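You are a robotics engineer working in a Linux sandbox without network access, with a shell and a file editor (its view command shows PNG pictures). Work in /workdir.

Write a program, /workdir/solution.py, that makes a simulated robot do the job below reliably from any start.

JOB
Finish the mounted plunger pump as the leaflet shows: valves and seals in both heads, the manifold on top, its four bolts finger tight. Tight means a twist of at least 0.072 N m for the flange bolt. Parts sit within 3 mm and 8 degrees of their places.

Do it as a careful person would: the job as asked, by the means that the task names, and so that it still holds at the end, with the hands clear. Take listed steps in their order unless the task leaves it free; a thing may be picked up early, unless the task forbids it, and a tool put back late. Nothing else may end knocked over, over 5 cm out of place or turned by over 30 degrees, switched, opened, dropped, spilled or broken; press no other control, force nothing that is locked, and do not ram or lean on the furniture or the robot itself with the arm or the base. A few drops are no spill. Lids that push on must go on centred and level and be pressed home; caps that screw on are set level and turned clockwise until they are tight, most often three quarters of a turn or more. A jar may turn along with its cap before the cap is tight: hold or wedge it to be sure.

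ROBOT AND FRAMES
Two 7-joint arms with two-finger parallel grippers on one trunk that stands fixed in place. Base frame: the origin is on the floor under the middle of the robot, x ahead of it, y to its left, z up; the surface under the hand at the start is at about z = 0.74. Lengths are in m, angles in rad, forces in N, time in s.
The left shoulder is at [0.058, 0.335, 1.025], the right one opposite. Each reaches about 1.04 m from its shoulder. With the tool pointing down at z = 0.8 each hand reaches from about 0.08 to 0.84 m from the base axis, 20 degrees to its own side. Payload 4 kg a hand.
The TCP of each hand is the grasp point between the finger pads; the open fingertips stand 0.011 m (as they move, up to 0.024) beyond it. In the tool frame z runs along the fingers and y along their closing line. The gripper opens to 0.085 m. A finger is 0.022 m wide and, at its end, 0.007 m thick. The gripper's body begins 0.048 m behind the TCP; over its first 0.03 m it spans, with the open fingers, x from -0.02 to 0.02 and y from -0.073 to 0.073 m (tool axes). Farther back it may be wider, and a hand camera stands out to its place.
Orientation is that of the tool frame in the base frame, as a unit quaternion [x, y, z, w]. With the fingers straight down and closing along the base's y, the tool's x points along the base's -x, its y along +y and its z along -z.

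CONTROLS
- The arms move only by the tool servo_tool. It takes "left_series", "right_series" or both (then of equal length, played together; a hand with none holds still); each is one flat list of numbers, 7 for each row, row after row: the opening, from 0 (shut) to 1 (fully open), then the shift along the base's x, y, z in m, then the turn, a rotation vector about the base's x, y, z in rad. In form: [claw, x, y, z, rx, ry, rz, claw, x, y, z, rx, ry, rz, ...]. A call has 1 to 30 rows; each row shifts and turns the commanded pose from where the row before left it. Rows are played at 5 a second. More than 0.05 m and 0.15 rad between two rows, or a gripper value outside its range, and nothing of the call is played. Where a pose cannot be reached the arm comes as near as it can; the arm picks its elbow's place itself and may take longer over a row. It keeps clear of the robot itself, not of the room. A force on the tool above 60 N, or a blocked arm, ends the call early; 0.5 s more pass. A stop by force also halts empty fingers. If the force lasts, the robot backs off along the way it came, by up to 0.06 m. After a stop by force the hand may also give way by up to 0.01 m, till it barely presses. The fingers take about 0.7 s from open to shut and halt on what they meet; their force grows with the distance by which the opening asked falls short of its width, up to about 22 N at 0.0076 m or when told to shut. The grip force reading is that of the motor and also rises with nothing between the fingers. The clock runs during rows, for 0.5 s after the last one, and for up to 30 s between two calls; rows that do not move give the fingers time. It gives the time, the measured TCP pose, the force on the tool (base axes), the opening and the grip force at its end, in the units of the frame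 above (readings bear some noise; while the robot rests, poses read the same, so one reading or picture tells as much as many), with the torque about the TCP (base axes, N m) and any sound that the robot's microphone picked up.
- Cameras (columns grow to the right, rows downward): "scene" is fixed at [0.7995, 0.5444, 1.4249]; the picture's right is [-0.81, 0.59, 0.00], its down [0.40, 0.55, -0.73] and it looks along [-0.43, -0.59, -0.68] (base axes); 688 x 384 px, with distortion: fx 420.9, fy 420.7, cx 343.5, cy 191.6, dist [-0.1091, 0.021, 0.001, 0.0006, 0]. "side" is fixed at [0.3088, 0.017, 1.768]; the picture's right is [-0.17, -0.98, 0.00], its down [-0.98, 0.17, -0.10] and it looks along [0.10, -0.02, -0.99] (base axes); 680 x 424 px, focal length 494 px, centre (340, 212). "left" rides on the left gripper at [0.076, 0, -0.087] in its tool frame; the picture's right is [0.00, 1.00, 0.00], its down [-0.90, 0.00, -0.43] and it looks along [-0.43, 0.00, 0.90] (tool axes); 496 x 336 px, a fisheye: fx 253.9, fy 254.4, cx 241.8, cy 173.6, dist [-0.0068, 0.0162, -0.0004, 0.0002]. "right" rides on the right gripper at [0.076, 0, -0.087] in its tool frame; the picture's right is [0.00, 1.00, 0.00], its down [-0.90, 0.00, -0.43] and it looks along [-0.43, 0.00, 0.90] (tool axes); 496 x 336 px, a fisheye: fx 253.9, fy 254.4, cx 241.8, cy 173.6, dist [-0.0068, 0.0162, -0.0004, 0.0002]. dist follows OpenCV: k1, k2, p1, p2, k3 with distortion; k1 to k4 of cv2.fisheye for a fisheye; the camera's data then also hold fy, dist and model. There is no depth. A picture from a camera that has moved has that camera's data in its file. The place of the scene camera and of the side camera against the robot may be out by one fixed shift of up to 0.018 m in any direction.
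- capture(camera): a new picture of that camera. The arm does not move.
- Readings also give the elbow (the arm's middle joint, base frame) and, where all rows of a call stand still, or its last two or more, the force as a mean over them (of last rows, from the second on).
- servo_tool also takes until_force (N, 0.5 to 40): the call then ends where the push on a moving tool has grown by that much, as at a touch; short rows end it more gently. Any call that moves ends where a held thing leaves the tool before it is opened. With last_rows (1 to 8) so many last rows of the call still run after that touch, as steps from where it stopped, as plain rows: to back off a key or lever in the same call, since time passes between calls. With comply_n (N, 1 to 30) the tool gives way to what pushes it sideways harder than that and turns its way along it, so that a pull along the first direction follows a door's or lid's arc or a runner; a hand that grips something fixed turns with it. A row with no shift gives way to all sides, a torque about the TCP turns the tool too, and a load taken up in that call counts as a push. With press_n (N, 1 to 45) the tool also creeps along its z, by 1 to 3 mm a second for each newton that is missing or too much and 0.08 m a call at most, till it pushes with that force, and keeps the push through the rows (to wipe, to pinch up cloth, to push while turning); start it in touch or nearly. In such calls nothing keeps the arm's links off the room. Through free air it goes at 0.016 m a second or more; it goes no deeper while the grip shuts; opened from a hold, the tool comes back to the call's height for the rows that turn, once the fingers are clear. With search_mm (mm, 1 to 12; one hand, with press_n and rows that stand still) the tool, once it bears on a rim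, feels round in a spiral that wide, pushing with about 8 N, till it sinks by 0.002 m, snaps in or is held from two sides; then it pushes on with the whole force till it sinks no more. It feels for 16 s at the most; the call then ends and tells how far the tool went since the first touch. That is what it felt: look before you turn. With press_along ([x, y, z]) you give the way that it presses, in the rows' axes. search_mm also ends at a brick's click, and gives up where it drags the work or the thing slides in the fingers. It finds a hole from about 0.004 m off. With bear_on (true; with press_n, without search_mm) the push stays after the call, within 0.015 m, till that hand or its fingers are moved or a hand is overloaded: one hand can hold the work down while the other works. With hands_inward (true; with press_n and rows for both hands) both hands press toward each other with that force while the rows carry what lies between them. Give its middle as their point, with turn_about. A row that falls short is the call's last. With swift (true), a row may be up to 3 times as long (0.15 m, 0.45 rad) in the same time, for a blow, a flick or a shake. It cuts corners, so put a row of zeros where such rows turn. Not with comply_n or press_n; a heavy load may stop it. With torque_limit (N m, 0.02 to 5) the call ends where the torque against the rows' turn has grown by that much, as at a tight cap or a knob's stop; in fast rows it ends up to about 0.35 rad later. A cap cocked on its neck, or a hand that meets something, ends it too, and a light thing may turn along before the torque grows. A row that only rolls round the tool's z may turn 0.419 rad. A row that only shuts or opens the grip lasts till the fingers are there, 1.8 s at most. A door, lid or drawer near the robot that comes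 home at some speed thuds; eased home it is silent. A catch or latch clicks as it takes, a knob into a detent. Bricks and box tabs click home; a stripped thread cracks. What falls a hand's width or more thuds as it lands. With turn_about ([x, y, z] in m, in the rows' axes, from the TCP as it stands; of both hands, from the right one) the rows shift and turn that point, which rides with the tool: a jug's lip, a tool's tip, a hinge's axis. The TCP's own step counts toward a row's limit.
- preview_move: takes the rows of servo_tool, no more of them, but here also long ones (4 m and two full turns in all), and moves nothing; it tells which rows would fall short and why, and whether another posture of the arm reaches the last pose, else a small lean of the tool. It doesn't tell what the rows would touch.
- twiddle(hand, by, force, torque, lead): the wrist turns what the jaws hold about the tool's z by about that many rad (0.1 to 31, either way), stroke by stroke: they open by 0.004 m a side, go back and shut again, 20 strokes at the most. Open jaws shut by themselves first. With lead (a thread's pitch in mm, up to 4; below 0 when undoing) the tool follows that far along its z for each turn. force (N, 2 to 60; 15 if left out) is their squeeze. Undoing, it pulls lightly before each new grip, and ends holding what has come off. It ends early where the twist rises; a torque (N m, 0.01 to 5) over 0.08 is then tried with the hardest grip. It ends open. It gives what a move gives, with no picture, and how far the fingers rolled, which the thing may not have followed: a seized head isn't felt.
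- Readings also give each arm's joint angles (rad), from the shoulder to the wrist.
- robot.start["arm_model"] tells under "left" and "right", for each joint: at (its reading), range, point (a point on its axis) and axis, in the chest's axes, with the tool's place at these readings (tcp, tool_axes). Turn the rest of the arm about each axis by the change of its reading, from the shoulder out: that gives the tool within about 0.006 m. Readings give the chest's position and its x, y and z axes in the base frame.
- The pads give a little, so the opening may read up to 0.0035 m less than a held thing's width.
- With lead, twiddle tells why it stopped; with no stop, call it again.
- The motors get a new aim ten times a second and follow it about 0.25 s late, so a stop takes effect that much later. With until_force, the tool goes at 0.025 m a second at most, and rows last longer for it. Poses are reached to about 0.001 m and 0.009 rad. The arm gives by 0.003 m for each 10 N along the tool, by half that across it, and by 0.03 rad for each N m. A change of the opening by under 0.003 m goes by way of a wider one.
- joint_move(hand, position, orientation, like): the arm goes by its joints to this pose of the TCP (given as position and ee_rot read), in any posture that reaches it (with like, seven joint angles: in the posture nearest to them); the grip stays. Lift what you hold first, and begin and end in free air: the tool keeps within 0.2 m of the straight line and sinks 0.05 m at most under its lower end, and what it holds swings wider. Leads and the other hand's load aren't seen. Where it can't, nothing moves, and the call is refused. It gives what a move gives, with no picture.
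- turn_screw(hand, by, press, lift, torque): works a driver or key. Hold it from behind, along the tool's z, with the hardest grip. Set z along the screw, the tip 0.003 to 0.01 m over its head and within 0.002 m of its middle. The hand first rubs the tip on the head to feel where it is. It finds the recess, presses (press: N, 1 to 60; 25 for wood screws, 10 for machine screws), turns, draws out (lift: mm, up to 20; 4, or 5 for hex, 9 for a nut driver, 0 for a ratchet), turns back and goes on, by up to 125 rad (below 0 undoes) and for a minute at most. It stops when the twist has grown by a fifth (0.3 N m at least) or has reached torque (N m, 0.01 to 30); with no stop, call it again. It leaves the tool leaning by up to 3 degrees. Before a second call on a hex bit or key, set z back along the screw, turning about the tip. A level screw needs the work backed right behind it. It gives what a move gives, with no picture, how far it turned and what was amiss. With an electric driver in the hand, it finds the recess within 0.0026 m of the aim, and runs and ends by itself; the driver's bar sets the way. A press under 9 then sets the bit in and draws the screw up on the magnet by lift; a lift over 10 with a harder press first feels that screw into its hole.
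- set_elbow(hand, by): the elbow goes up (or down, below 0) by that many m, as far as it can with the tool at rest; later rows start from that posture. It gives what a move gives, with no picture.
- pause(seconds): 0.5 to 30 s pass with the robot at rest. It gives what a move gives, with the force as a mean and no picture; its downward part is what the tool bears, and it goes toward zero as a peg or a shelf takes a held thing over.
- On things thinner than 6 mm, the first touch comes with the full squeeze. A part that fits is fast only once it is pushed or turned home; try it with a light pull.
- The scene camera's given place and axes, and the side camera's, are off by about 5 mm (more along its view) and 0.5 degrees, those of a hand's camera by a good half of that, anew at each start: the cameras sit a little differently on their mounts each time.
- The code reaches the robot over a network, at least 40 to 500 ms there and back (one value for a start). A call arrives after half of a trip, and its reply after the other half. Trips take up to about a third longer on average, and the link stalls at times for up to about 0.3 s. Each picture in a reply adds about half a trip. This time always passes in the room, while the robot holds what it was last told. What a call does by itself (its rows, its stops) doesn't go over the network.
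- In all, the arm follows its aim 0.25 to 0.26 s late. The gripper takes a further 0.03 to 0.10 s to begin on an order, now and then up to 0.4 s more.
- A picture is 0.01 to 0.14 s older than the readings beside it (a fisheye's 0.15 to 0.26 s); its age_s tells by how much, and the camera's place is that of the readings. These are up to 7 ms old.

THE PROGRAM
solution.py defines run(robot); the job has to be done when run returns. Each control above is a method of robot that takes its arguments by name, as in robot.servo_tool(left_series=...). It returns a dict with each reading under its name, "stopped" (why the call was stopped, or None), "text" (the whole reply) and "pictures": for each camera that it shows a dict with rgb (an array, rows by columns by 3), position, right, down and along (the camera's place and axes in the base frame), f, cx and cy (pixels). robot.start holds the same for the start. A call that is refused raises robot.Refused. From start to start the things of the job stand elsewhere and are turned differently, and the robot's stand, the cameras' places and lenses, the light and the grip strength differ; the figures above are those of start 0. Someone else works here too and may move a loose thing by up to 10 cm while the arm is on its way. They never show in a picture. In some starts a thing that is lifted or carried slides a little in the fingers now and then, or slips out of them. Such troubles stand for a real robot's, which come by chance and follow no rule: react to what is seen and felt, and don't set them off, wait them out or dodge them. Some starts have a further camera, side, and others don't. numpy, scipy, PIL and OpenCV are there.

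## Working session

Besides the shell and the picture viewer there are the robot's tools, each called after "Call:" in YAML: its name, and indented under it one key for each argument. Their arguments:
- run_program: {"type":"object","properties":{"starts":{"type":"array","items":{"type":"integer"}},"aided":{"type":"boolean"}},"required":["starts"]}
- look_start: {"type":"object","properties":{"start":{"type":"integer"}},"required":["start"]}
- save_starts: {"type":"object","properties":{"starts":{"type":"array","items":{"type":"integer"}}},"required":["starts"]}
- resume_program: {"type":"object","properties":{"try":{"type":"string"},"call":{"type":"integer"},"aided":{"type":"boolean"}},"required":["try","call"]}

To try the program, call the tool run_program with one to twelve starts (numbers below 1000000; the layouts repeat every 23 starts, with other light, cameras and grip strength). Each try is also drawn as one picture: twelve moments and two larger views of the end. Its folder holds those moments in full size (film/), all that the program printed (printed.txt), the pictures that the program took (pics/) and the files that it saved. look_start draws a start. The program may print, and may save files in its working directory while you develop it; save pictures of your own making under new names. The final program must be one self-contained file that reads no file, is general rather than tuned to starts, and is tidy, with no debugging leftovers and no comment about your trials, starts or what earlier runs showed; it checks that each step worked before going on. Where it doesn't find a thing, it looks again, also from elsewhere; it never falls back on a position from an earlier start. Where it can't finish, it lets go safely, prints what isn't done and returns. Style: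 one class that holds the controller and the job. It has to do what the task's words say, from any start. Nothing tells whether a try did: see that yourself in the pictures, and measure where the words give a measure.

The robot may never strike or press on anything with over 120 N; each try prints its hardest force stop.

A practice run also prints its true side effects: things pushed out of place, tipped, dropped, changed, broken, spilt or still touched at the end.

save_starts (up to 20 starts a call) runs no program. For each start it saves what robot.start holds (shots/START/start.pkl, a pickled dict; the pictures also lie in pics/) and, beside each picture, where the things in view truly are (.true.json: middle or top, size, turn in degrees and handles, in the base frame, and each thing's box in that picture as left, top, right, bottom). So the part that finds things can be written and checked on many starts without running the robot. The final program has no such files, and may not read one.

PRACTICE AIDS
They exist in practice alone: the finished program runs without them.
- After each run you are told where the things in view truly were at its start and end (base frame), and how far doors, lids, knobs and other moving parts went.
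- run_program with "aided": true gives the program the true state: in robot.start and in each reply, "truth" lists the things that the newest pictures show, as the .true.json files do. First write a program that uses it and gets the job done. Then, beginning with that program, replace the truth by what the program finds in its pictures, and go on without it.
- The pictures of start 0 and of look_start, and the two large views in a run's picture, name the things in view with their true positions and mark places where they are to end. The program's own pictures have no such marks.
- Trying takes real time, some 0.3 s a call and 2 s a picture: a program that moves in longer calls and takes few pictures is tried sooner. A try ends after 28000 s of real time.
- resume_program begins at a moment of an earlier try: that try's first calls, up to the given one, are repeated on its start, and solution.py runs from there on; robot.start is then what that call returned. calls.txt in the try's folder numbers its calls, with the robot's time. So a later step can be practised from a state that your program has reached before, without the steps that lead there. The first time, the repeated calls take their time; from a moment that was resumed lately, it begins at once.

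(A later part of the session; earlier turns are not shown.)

```bash
cd /workdir; ls; wc -l vis.py parts.py geo.py job.py hook.py dev.py lv.py fake.py; cat mk.sh; cat hook.py; cat dev.py; cat lv.py
```

```text
base.py
cal.py
cal004.pkl
cal007.pkl
core.py
dev.py
dump.py
dump.txt
ex1.py
ex2.py
ex3.py
fake.py
fit2.py
geo.py
hook.py
job.py
lay.py
lv.py
mk.py
mk.sh
mont.py
parts.py
pics
pm.py
pm2.py
pm3.py
runs
shots
solution.py
sp.py
start0
t.py
t1.py
t2.py
t3.py
t4.py
t5.py
t6.py
t7.py
t8.py
vis.py
  304 vis.py
  113 parts.py
  316 geo.py
  390 job.py
   38 hook.py
   75 dev.py
   21 lv.py
   46 fake.py
 1303 total
cd /workdir; cat vis.py parts.py geo.py job.py > core.py; cat core.py hook.py > solution.py; python3 -c "import core"


# ---- development harness (not part of the final program)
import pickle as _pk, time as _tm, traceback as _tb, builtins as _bi
_OUT=[]
def print(*a):
    _OUT.append(f'[{_Spy.now:7.1f}] '+' '.join(str(x) for x in a)); open('out.txt','w').write('\n'.join(_OUT)+'\n')
class _Spy:
    now=0
    def __init__(s,r):
        s._r=r;s.start={k:v for k,v in r.start.items() if k!='truth'};s.Refused=r.Refused;s.truth0=r.start.get('truth');s.truth=s.truth0
        s.log=[dict(n=0,name='start',args={},reply=s._slim(r.start))]
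    def _slim(s,r):
        d={k:v for k,v in r.items() if k!='pictures'}
        d['pictures']={c:{k:v for k,v in p.items() if k!='rgb'} for c,p in (r.get('pictures') or {}).items()}
        d['text']='\n'.join(l for l in r.get('text','').split('\n') if not l.startswith(('left_','right_','chest','time_s','truth')))
        return d
    def __getattr__(s,name):
        f=getattr(s._r,name)
        def g(**k):
            import inspect
            who='<'.join(x.function for x in inspect.stack(0)[1:7] if x.function not in('_call','call','run','<lambda>','<listcomp>'))
            try: r=f(**k)
            except Exception as e:
                s.log.append(dict(n=len(s.log),name=name,args=k,reply=None,who=who,err=str(e)));raise
            s.log.append(dict(n=len(s.log),name=name,args=k,reply=s._slim(r),who=who));_Spy.now=r.get('time_s',_Spy.now)
            s.truth=r.get('truth',s.truth)
            if len(s.log)%40==0: s.save()
            return {k:v for k,v in r.items() if k!='truth'}
        return g
    def save(s): _pk.dump(s.log,open('log.pkl','wb'))
_run=run
def run(robot):
    spy=_Spy(robot)
    try: _run(spy)
    except Exception: print(_tb.format_exc())
    finally:
        spy.save();_bi.print(_OUT[-1][-300:] if _OUT else '')
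import json,glob,numpy as np,cv2,os
from PIL import Image
from scipy.spatial.transform import Rotation as Rot
class V:
    def __init__(s,d,rgb=None):
        s.rgb=d['rgb'] if rgb is None else rgb
        s.p=np.array(d['position'],float)
        R=np.array([d['right'],d['down'],d['along']],float).T
        u,_,vt=np.linalg.svd(R); s.R=u@vt
        s.f=np.array([d['f'],d.get('fy',d['f'])]); s.c=np.array([d['cx'],d['cy']])
        s.k=np.array(d.get('dist',[0]*5),float); s.model=d.get('model','pin')
    def proj(s,P):
        q=(np.asarray(P,float)-s.p)@s.R
        if s.model=='fisheye':
            r=np.hypot(q[...,0],q[...,1])+1e-12; t=np.arctan2(r,q[...,2]); t2=t*t;k=s.k
            td=t*(1+t2*(k[0]+t2*(k[1]+t2*(k[2]+t2*k[3]))))
            return q[...,:2]*(td/r)[...,None]*s.f+s.c
        x=q[...,0]/q[...,2];y=q[...,1]/q[...,2];r2=x*x+y*y;k=s.k
        g=1+r2*(k[0]+r2*(k[1]+r2*k[4]))
        return np.stack([x*g+2*k[2]*x*y+k[3]*(r2+2*x*x),y*g+k[2]*(r2+2*y*y)+2*k[3]*x*y],-1)*s.f+s.c
    def ray(s,uv):
        m=(np.asarray(uv,float)-s.c)/s.f
        td=np.linalg.norm(m,axis=-1)+1e-12;t=td.copy();k=s.k
        for _ in range(8):
            t2=t*t;t=td/(1+t2*(k[0]+t2*(k[1]+t2*(k[2]+t2*k[3]))))
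        q=np.concatenate([m*(np.sin(t)/td)[...,None],np.cos(t)[...,None]],-1)
        return q@s.R.T
    def hit(s,uv,z):
        d=s.ray(uv); return s.p+d*((z-s.p[2])/d[...,2])[...,None]
    def ortho(s,c,half,res,z=None,yaw=0,interp=cv2.INTER_CUBIC):
        # picture: rows along +x, columns along +y
        half=np.broadcast_to(half,2)
        a=np.arange(-half[0],half[0]+1e-9,res);b=np.arange(-half[1],half[1]+1e-9,res)
        A,B=np.meshgrid(a,b,indexing='ij');cs,sn=np.cos(yaw),np.sin(yaw)
        P=np.stack([c[0]+cs*A-sn*B,c[1]+sn*A+cs*B,np.full_like(A,c[2] if z is None else z)],-1)
        uv=s.proj(P).astype(np.float32)
        return cv2.remap(s.rgb,uv[...,0],uv[...,1],interp)
def load(f):
    f=f.replace('.png','').replace('.json','')
    v=V(json.load(open(f+'.json')),np.array(Image.open(f+'.png').convert('RGB')));v.name=f;return v
def tri(vs,uvs):
    A=np.zeros((3,3));b=np.zeros(3)
    for v,uv in zip(vs,uvs):
        d=v.ray(uv);M=np.eye(3)-np.outer(d,d);A+=M;b+=M@v.p
    P=np.linalg.solve(A,b);return P,[np.round(v.proj(P)-uv,1) for v,uv in zip(vs,uvs)]
def show(ims,cols,sc=1,out='/tmp/a.png',labels=None):
    ims=[cv2.resize(np.ascontiguousarray(i if i.ndim==3 else np.dstack([i]*3)).astype(np.uint8),None,fx=sc,fy=sc,interpolation=cv2.INTER_CUBIC if sc>1 else cv2.INTER_AREA) for i in ims]
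    w=max(i.shape[1] for i in ims)+2;h=max(i.shape[0] for i in ims)+2
    m=np.zeros((h*((len(ims)+cols-1)//cols),w*min(cols,len(ims)),3),np.uint8)
    for k,i in enumerate(ims):
        if labels: cv2.putText(i,str(labels[k]),(3,13),0,0.45,(0,255,255),1)
        m[h*(k//cols):h*(k//cols)+i.shape[0],w*(k%cols):w*(k%cols)+i.shape[1]]=i
    Image.fromarray(m).save(out)
import pickle
def loadlog(run):
    L=pickle.load(open(glob.glob(f'runs/{run}*/log.pkl')[0],'rb'));out=[]
    for e in L:
        v=V(e['pic']);v.name=e['name'];v.cam=e['cam'];v.st=e['st'];v.d=e['pic'];out.append(v)
    return out
def ll(run):
    out=[]
    for e in pickle.load(open(f'runs/{run}/log.pkl','rb')):
        v=V(e['pic']);v.name=e['name'];v.cam=e['cam'];v.st=e['st'];v.d=e['pic'];out.append(v)
    return out
def spylog(run):
    d=glob.glob(f'/workdir/runs/{run}')[0];L=pickle.load(open(d+'/log.pkl','rb'))
    if os.path.isdir(d+'/pics') and not os.path.isdir(d+'/img'): os.rename(d+'/pics',d+'/img')
    files=sorted((f for f in glob.glob(d+'/img/*.png') if not os.path.basename(f).startswith('000')),key=lambda f:int(os.path.basename(f).split('_')[0]))
    caps=[e for e in L if e['name']=='capture' and e['reply']]
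    for e,f in zip(caps,files):
        e['file']=f;assert e['args']['camera'] in f
    return L
def pic(e):
    p=dict(e['reply']['pictures'][e['args']['camera']]);p['rgb']=np.array(Image.open(e['file']).convert('RGB'));return p
def caps(run): return [e for e in spylog(run) if 'file' in e]
import sys,dev,numpy as np
from scipy.spatial.transform import Rotation
np.set_printoptions(precision=1,suppress=True,linewidth=250)
def tip(r,h):
    A=Rotation.from_quat(r[h+'_ee_rot']).as_matrix();return np.array(r[h+'_position'])+.024*A[:,2],np.degrees([np.arctan2(-A[0,1],A[1,1]),np.arctan2(-A[2,0],-A[2,2])])
def view(run,t0,t1,name=None):
    L=dev.spylog(run);t=0;last=None
    for e in L:
        r=e['reply'] or {};t=r.get('time_s',t);a=e['args']
        h=a.get('camera') or a.get('hand') or ('left' if 'left_series' in a else 'right')
        if 'time_s' in r: last=r
        if not t0<=t<=t1: continue
        p,o=tip(last,h);s=f"{e['n']} {t:.1f} {e.get('who','')[:26]} {h[0]}"
        if e['name']!='capture':
            s+=f" n{len(a.get(h+'_series',[]))//7} {p*1000} {o} w{r[h+'_grip_width']*1000:.1f} g{r[h+'_grasp_force']:.0f} F{np.array(r[h+'_wrist_force'])} T{np.array(r[h+'_wrist_torque'])*100} {(r['stopped'] or '')[8:62]}"
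            s+=''.join(' |'+l for l in r['text'].split('\n') if 'sound' in l or 'heard' in l)
        T=[x for x in r.get('truth') or [] if (name in x['name'] if name else x['size'][0]<.03)]
        if T:
            x=min(T,key=lambda x:np.linalg.norm(np.array(x['centre'])-p));s+=f" || {x['name'][:5]} {(np.array(x['centre'])*1000).round().astype(int)} y{x['yaw']:.0f} t{x['tilt']}"
        print(s)
if __name__=='__main__': view(sys.argv[1],float(sys.argv[2]),float(sys.argv[3]),*sys.argv[4:])
```

```bash
cd /workdir; cat vis.py
```

```text
from itertools import product
from types import SimpleNamespace as Record

import cv2
import numpy as np
from scipy.ndimage import map_coordinates
from scipy.spatial.transform import Rotation

TABLE = 0.740
FLANGE = TABLE + 0.081
HEAD_OFFSET = 0.121
HOLE_OFFSET = 0.0271
HOSE_END = (-0.096, -0.083)
KNOB = -0.176

# Sizes of the things to fit. width: between the jaws; depth: of the fingertips below the top; rest: height of the top
# over the table; seat and rim: heights of the top, and of the rim that it enters, over the head flanges;
# step: between the yaws at which it can be gripped.
PARTS = {
    "blue": Record(radius=0.0074, height=0.020, width=0.0148, depth=0.010, rest=0.020, seat=-0.008, rim=0.0, step=5),
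    "white": Record(radius=0.0084, height=0.019, width=0.0168, depth=0.0095, rest=0.019, seat=0.011, rim=0.0, step=5),
    "seal": Record(radius=0.0124, height=0.005, width=0.025, depth=0.0055, rest=0.016, seat=0.005, rim=0.011, step=5),
    "bolt": Record(radius=0.0072, height=0.042, width=0.0133, depth=0.011, rest=0.042, seat=0.041, rim=0.024, step=5),
}
MANIFOLD = Record(height=0.024, width=0.015, depth=0.014, rest=0.024, seat=0.024, rim=0.011, step=360, balance=-0.038)
SIZES = {**PARTS, "manifold": MANIFOLD}
PITCH = 0.00125
THREAD = 0.008
TWIST = 0.15

SIDE = {"left": 1, "right": -1}
SHOULDER = {hand: np.array([0.06, 0.33 * side, 1.025]) for hand, side in SIDE.items()}
TIP = 0.024
CAMERA = np.array([0.076, 0.0, -0.087 - TIP])
STROKE = 0.085


def turned(points, yaw):
    """Points (or directions) turned about the vertical; only x and y change."""
    points = np.array(points, float)
    c, s = np.cos(yaw), np.sin(yaw)
    points[..., :2] = points[..., :2] @ np.array([[c, s], [-s, c]])
    return points


def wrapped(angle, period=2 * np.pi):
    return (angle + period / 2) % period - period / 2


def ramp(values, low, high):
    return np.clip((values - low) / (high - low), 0, 1)


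def make_view(picture, hand, opening):
    u, _, vt = np.linalg.svd(np.array([picture[k] for k in ("right", "down", "along")]).T)
    rgb = picture["rgb"].astype(np.float32)
    rows, cols = np.indices(rgb.shape[:2])
    aside = np.abs(cols - picture["cx"])
    clear = (rows < 190) | (aside > 110 + 1.3 * (rows - 190)) | ((rows < 275) & (aside < 850 * opening - 3))
    clear &= np.hypot(rows - picture["cy"], cols - picture["cx"]) < 270
    red, green, blue = np.moveaxis(rgb + 4, -1, 0)
    wooden = clear & (red > 1.15 * green) & (red < 1.8 * green) & (green > 1.2 * blue) & (green > 40)
    wood = np.median(rgb[wooden], 0) if wooden.sum() > 500 else (150, 110, 75)
    return Record(
        hand=hand, tone=np.log((rgb + 4) / np.add(wood, 4)).astype(np.float32),
        soft=cv2.GaussianBlur(16 * np.sqrt(rgb + 4), (0, 0), 0.7), clear=clear.astype(np.float32),
        eye=np.array(picture["position"], float), axes=u @ vt, focal=np.array([picture["f"], picture["fy"]]),
        centre=np.array([picture["cx"], picture["cy"]]), dist=np.array(picture["dist"], float))


def remounted(view, mount):
    """The view with its camera shifted and turned, in its own axes, by the six numbers of mount."""
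    moved = Record(**vars(view))
    moved.eye = view.eye + view.axes @ mount[:3]
    moved.axes = view.axes @ Rotation.from_rotvec(mount[3:]).as_matrix()
    return moved


def project(view, points):
    local = (points - view.eye) @ view.axes
    radius = np.hypot(local[..., 0], local[..., 1]) + 1e-12
    angle = np.arctan2(radius, local[..., 2])
    bent = angle * np.polyval([*view.dist[::-1], 1.0], angle * angle)
    return local[..., :2] * (bent / radius)[..., None] * view.focal + view.centre


def grid(centre, half, step):
    """Points of a level plane through centre: rows run along x, columns along y."""
    half = np.broadcast_to(half, 2)
    x, y = (centre[i] + step * np.arange(-round(half[i] / step), round(half[i] / step) + 1) for i in (0, 1))
    return np.stack(np.broadcast_arrays(x[:, None], y[None], centre[2]), -1)


def plane_pixels(view, plane):
    """Pixels of a grid's points, interpolated between every fourth of them."""
    rows, cols = plane.shape[:2]
    corner, step = plane[0, 0], plane[1, 0, 0] - plane[0, 0, 0]
    x, y = (corner[i] + step * (4 * np.arange(-1, n // 4 + 2) + 1.5) for i, n in enumerate((rows, cols)))
    coarse = project(view, np.stack(np.broadcast_arrays(x[:, None], y[None], corner[2]), -1))
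    return cv2.resize(coarse.astype(np.float32), None, fx=4, fy=4)[4:rows + 4, 4:cols + 4]


def sample(image, pixels):
    return cv2.remap(image, pixels.astype(np.float32), None, cv2.INTER_CUBIC)


def sight(view, plane, pixels):
    """How well the view shows each point of a plane: 0 where it does not, more when near and from above."""
    height = view.eye[2] - plane[0, 0, 2]
    squared = (plane[:, :1, 0] - view.eye[0]) ** 2 + (plane[:1, :, 1] - view.eye[1]) ** 2 + height ** 2
    squared = squared.astype(np.float32)
    return (sample(view.clear, pixels) > 0.9) * (float(height) ** 2 / squared) ** 2 / np.sqrt(squared)


def edge_field(view, plane):
    """Edge directions on a plane as complex numbers of doubled angle, and how well the view shows each point."""
    pixels = plane_pixels(view, plane)
    image = sample(view.soft, pixels)
    scale = view.focal[0] * (plane[1, 0, 0] - plane[0, 0, 0]) / (view.eye[2] - plane[0, 0, 2])
    dx = cv2.Sobel(image, cv2.CV_32F, 0, 1, scale=1 / 8)
    dy = cv2.Sobel(image, cv2.CV_32F, 1, 0, scale=1 / 8)
    xx, yy, xy = (cv2.transform(a * b, np.ones((1, 3))) for a, b in ((dx, dx), (dy, dy), (dx, dy)))
    return (xx - yy + 2j * xy) / (xx + yy + float(6 * scale) ** 2), sight(view, plane, pixels)


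def match(field, outline, step):
    """How well the edges around each point of the field follow the outline: 1 at best, 0 by chance."""
    reach = int(np.abs(outline[:, :2]).max() / step) + 2
    kernel = np.zeros((2 * reach + 1, 2 * reach + 1), np.complex64)
    index = np.rint(outline[:, :2] / step).astype(int) + reach
    np.add.at(kernel, (index[:, 0], index[:, 1]), (outline[:, 2] + 1j * outline[:, 3]) ** 2 / len(outline))
    return sum(cv2.filter2D(np.ascontiguousarray(part(field)), -1, np.ascontiguousarray(part(kernel)),
                            borderType=cv2.BORDER_CONSTANT) for part in (np.real, np.imag))


def arc(radius, count, centre=(0, 0), start=0.0, end=2 * np.pi):
    """Outline of an arc. An outline has a row x, y, normal x, normal y for each point."""
    angle = start + (np.arange(count) + 0.5) / count * (end - start)
    normal = np.c_[np.cos(angle), np.sin(angle)]
    return np.c_[np.array(centre) + radius * normal, normal]


def oval_flange(waist, end, hole):
    """Outline of a two-bolt flange whose holes lie along x."""
    slant = np.arccos((waist - end) / HOLE_OFFSET)
    normal = np.array([np.cos(slant), np.sin(slant)])
    side = np.linspace(waist * normal, end * normal + (HOLE_OFFSET, 0), 14)
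    quarter = np.vstack([arc(hole, 10, (HOLE_OFFSET, 0), 0, np.pi), arc(end, 7, (HOLE_OFFSET, 0), 0, slant),
                         arc(waist, 3, (0, 0), slant, np.pi / 2), np.c_[side, np.tile(normal, (14, 1))]])
    return np.vstack([quarter * (a, b, a, b) for a in (1, -1) for b in (1, -1)])


def both_ends(outline):
    return np.vstack([outline + (0, side * HEAD_OFFSET, 0, 0) for side in (1, -1)])


def polygon(corners, apothem):
    """Outline of a regular polygon with one flat facing x."""
    along = np.linspace(-0.8, 0.8, 48 // corners) * apothem * np.tan(np.pi / corners)
    flat = np.c_[np.full_like(along, apothem), along, np.ones_like(along), np.zeros_like(along)]
    return np.vstack([spun(flat, 2 * np.pi * k / corners) for k in range(corners)])


def spun(outline, yaw):
    return np.c_[turned(outline[:, :2], yaw), turned(outline[:, 2:], yaw)]


MANIFOLD_OUTLINE = oval_flange(0.0174, 0.0092, 0.00435)
HEAD_OUTLINE = np.vstack([MANIFOLD_OUTLINE, arc(0.0088, 40)])
BLOCK_OUTLINE = np.vstack([polygon(4, 0.045)]
                          + [arc(0.0045, 10, (x, y)) for x in (0.0225, -0.0225) for y in (0.0225, -0.0225)])


def mean_edge_field(views, plane):
    fields, weights = zip(*(edge_field(view, plane) for view in views))
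    return sum(f * w for f, w in zip(fields, weights)) / (sum(weights) + 0.7)


def placed(outline, pose):
    """Points and normals of an outline laid level at pose (x, y, z, yaw)."""
    flat = np.zeros((len(outline), 1))
    return turned(np.c_[outline[:, :2], flat], pose[3]) + pose[:3], turned(np.c_[outline[:, 2:], flat], pose[3])


def find_flange_pair(views, outline, centre, half):
    """Best pose of two flanges a head's distance apart on the plane through centre, and its score."""
    step = 0.0015
    plane = grid(centre, half, step)
    field = mean_edge_field(views, plane)
    rim = int(HEAD_OFFSET / step) + 1
    rows, cols = field.shape
    best = (None, -1.0)
    for coarse in np.radians(np.arange(-90, 90, 5)):
        single = match(field, spun(outline, coarse), step)
        single = np.pad(cv2.dilate(single, np.ones((3, 3))), rim)
        for yaw in coarse + np.radians(np.arange(-3, 3.1, 1)):
            shift = np.rint(turned([0, HEAD_OFFSET / step], yaw)).astype(int)
            a, b = (single[i:i + rows, j:j + cols] for i, j in (rim + shift, rim - shift))
            _, score, _, (col, row) = cv2.minMaxLoc(a + b + np.minimum(a, b))
            if score / 3 > best[1]:
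                best = (np.r_[plane[row, col], yaw], score / 3)
    return best


def find_edges(view, points, normals, reach):
    """The colour edge nearest to each point along its normal: its pixel, the normal in the picture, its weight."""
    pixels = project(view, points)
    tangent = project(view, points + 1e-4 * turned(normals, np.pi / 2)) - pixels
    across = np.c_[tangent[:, 1], -tangent[:, 0]] / np.linalg.norm(tangent, axis=1)[:, None]
    steps = np.arange(-reach - 1, reach + 1.01, 0.25)
    lines = pixels[:, None] + steps[:, None] * across[:, None]
    colours = np.stack([map_coordinates(view.soft[..., c], [lines[..., 1], lines[..., 0]], order=1)
                        for c in range(3)], -1)
    slope = np.linalg.norm(colours[:, 4:] - colours[:, :-4], axis=-1)
    before, here, after = slope[:, :-2], slope[:, 1:-1], slope[:, 2:]
    steps = steps[3:-3]
    merit = ((here >= after) & (here > before)) * np.sqrt(here) * np.exp(-0.5 * (steps / reach) ** 2)
    pick = np.arange(len(points)), merit.argmax(1)
    a, b, c = before[pick], here[pick], after[pick]
    offset = steps[pick[1]] + 0.25 * np.clip(0.5 * (a - c) / (a - 2 * b + c - 1e-9), -1, 1)
    visible = sample(view.clear, pixels[None])[0] > 0.9
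    return pixels + offset[:, None] * across, across, visible * (merit.max(1) > 0) * b / (b + 8)


def fit_edges(scene, guess, spread, reaches):
    """Adjust the numbers of guess till the outlines follow the edges in the pictures.

    scene(numbers) gives (view, points, normals) for each picture; spread tells how far each number may be off.
    Returns the numbers and, for each picture, which outline points have found their edge.
    """
    guess, spread = np.array(guess, float), np.array(spread, float)
    change = np.zeros(len(guess))

    def misses(trial, edges):
        return [((project(view, points) - pixels) * across).sum(1)
                for (view, points, _), (pixels, across, _) in zip(scene(guess + trial * spread), edges)]

    def residuals(trial, edges):
        return np.concatenate([miss * edge[2] for miss, edge in zip(misses(trial, edges), edges)])

    for reach in reaches:
        edges = [find_edges(*item, reach) for item in scene(guess + change * spread)]
        for _ in range(3):
            miss = residuals(change, edges)
            jacobian = np.stack([(residuals(change + 1e-3 * unit, edges) - miss) / 1e-3
                                 for unit in np.eye(len(guess))], 1)
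            weighted = jacobian.T / (1 + (5 * miss / reach) ** 2)
            change -= np.linalg.solve(weighted @ jacobian + np.eye(len(guess)), weighted @ miss + change)
    found = [(np.abs(miss) < 0.8) & (edge[2] > 0.25) for miss, edge in zip(misses(change, edges), edges)]
    return guess + change * spread, found


def calibrate(views, pump, mounts, reaches):
    """Fit the pump's pose and both cameras' mounts together to the edges of the two head flanges."""
    outline = both_ends(HEAD_OUTLINE)

    def scene(numbers):
        points, normals = placed(outline, np.r_[numbers[:2], FLANGE, numbers[2]])
        mount = {"left": numbers[3:9], "right": numbers[9:]}
        return [(remounted(view, mount[view.hand]), points, normals) for view in views]

    guess = np.r_[pump[[0, 1, 3]], mounts["left"], mounts["right"]]
    numbers, found = fit_edges(scene, guess, [0.01, 0.01, 0.03] + 2 * ([0.003] * 3 + [0.005] * 3), reaches)
    return np.r_[numbers[:2], FLANGE, numbers[2]], {"left": numbers[3:9], "right": numbers[9:]}, found


def mean_tone(views, plane):
    """The colour of a plane's points against that of the wood (logarithms of red, green and blue)."""
    total, weights = 0.0, 1e-3
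    for view in views:
        pixels = plane_pixels(view, plane)
        weight = sight(view, plane, pixels)[..., None]
        total, weights = total + weight * sample(view.tone, pixels), weights + weight
    return total / weights


def find_outline(views, outline, centre, half, yaws, step=0.0015):
    """Best pose of an outline on the plane through centre, and its score."""
    plane = grid(centre, half, step)
    field = mean_edge_field(views, plane)
    peaks = [cv2.minMaxLoc(match(field, spun(outline, yaw), step)) for yaw in yaws]
    best = np.argmax([peak[1] for peak in peaks])
    col, row = peaks[best][3]
    return np.r_[plane[row, col], yaws[best]], peaks[best][1]


def find_leaflet(views, centre, half):
    """Pose of the leaflet's front edge, where paper begins behind wood, and its score."""
    step = 0.004
    plane = grid(centre, half, step)
    tone = mean_tone(views, plane)
    paper = np.minimum(ramp(tone[..., 2], 0.3, 0.6), ramp(tone[..., 2] - tone[..., 0], 0.15, 0.3))
    best = (None, -1.0)
    for yaw in np.radians(np.arange(-60, 61, 1.5)):
        x, y, _ = np.moveaxis(turned(grid((0, 0, 0), 0.27, step), -yaw), -1, 0)
        inside = np.abs(y) < 0.21
        behind, before = inside & (x > 0) & (x < 0.016), inside & (x < 0) & (x > -0.016)
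        beside = ~inside & (np.abs(y) < 0.26) & (x > 0) & (x < 0.016)
        kernel = behind / behind.sum() - before / before.sum() - 0.5 * beside / beside.sum()
        scores = cv2.filter2D(paper, -1, kernel, borderType=cv2.BORDER_CONSTANT) * (plane[..., 0] > centre[0])
        _, score, _, (col, row) = cv2.minMaxLoc(scores)
        if score > best[1]:
            best = (np.r_[plane[row, col], yaw], score)
    return best
```

```bash
cd /workdir; cat parts.py
```

```text
# ---------------------------------------------------------------- the small parts

PART_OUTLINES = {"blue": arc(0.0072, 40), "white": arc(0.0082, 40), "bolt": polygon(6, 0.0065),
                 "seal": np.vstack([arc(0.0124, 40), arc(0.0083, 20)])}


def likeness(kind, tone):
    """How much each tone looks like the top of a part of that kind, from 0 to 1."""
    red, green, blue = np.moveaxis(tone, -1, 0)
    if kind == "blue":
        return ramp(blue - red, 0.8, 1.2)
    if kind == "seal":
        return ramp(-red, 0.1, 0.4) * ramp(blue - red, 1.1, 0.8)
    grey = ramp(blue - red, 0.05, 0.25) * ramp(blue - red, 1.1, 0.8) * ramp(red - green, 0.1, -0.05)
    return grey * ramp(green, 0.1, 0.45) if kind == "white" else grey


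def part_scores(views, kind, plane, heights):
    """For each point of a plane, how well edges and colours fit the top of a part of that kind there."""
    step = plane[1, 0, 0] - plane[0, 0, 0]
    edges, colour, weights = 0.0, 0.0, 0.3
    for view in views:
        field, weight = edge_field(view, plane)
        weight = weight * in_sight(view, plane, heights)
        edges, weights = edges + weight * field, weights + weight
        colour = colour + weight * likeness(kind, sample(view.tone, plane_pixels(view, plane)))
    radius = PARTS[kind].radius
    distance = np.linalg.norm(grid((0, 0, 0), 0.02, step), axis=-1)
    inside = (distance < radius - 0.001) & (distance > (0.009 if kind == "seal" else 0))
    around = (distance > radius + 0.003) & (distance < radius + 0.007)
    contrast = cv2.filter2D(colour / weights, -1, inside / inside.sum() - 0.7 * around / around.sum())
    outline = arc(0.007, 40) if kind == "bolt" else PART_OUTLINES[kind]
    return np.sqrt(np.maximum(match(edges / weights, outline, step), 0) * np.maximum(contrast, 0))


def in_sight(view, plane, heights):
    """Which points of a plane nothing hides from the view."""
    free = ~hidden(heights, view.eye, plane[::4, ::4])
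    return np.repeat(np.repeat(free, 4, 0), 4, 1)[:plane.shape[0], :plane.shape[1]]


def peaks(scores, plane, least):
    """The points of a plane that score best in their neighbourhood, with their scores."""
    tops = (scores > least) & (scores == cv2.dilate(scores, np.ones((9, 9))))
    return list(zip(plane[tops], scores[tops]))


def find_parts(views, centre, half, heights):
    """All that looks like a small part standing on the table or in the dish, best first."""
    seen = []
    for kind, part in PARTS.items():
        plane = grid((*centre, TABLE + part.rest + 0.001), half, 0.0012)
        free = height_at(heights, plane) < TABLE + 0.015
        seen += [Record(kind=kind, pose=np.r_[point, 0.0], score=score)
                 for point, score in peaks(free * part_scores(views, kind, plane, heights), plane, 0.3)]
    parts = []
    for part in sorted(seen, key=lambda part: -part.score):
        if all(np.linalg.norm((part.pose - other.pose)[:2]) > 0.014 for other in parts):
            parts.append(part)
    return parts


def locate_part(views, kind, guess, within, heights):
    """Exact pose of the top of a part that all views show within that distance of guess, or None."""
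    plane = grid(guess, within + 0.02, 0.0006)
    near = np.linalg.norm(plane - guess[:3], axis=-1) <= within
    scores = near * part_scores(views, kind, plane, heights)
    if scores.max() < 0.4:
        return None
    outline, peak = PART_OUTLINES[kind], np.unravel_index(scores.argmax(), scores.shape)
    yaw = 0.0
    if kind == "bolt":
        yaw = find_outline(views, outline, plane[peak], 0.012, np.radians(np.arange(0, 60, 5)), 0.0004)[0][3]

    def scene(pose):
        return [(view, *placed(outline, pose)) for view in views]

    spread = [0.002, 0.002, 0.002 if len(views) > 1 else 1e-5, 0.1]
    pose, found = fit_edges(scene, np.r_[plane[peak], yaw], spread, (3, 2, 1.5))
    return pose if min(share.mean() for share in found) > 0.4 else None


# ---------------------------------------------------------------- the pump's and the manifold's ends

def facing_hose(views, pump):
    """The pump's pose, turned half round if need be so that its drive lies along -x."""
    def metal(pose):
        tone = mean_tone(views, grid(pose[:3] + turned([-0.09, 0, 0], pose[3]), 0.02, 0.002))
        return np.mean(tone[..., 2] - tone[..., 0])

    return max((pump, pump + (0, 0, 0, np.pi)), key=metal)


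def facing_knob(views, manifold):
    """The manifold's pose, turned half round if need be so that its knob lies along -y."""
    def knob(pose):
        plane = grid(pose[:3] + turned([0, KNOB, 0.024], pose[3]), 0.024, 0.001)
        return match(mean_edge_field(views, plane), arc(0.0158, 60), 0.001)[20:29, 20:29].max()

    return max((manifold, manifold + (0, 0, 0, np.pi)), key=knob)


def locate_manifold(views, guess, rise):
    """Exact pose of a level manifold near guess whose height may be off by rise, or None."""
    outline = both_ends(MANIFOLD_OUTLINE)

    def scene(pose):
        return [(view, *placed(outline, pose)) for view in views]

    pose, found = fit_edges(scene, guess, [0.004, 0.004, rise, 0.03], (6, 4, 3, 2, 1.5))
    return pose if np.reshape(found, (len(views), 2, -1)).mean(2).max(0).min() > 0.45 else None
```

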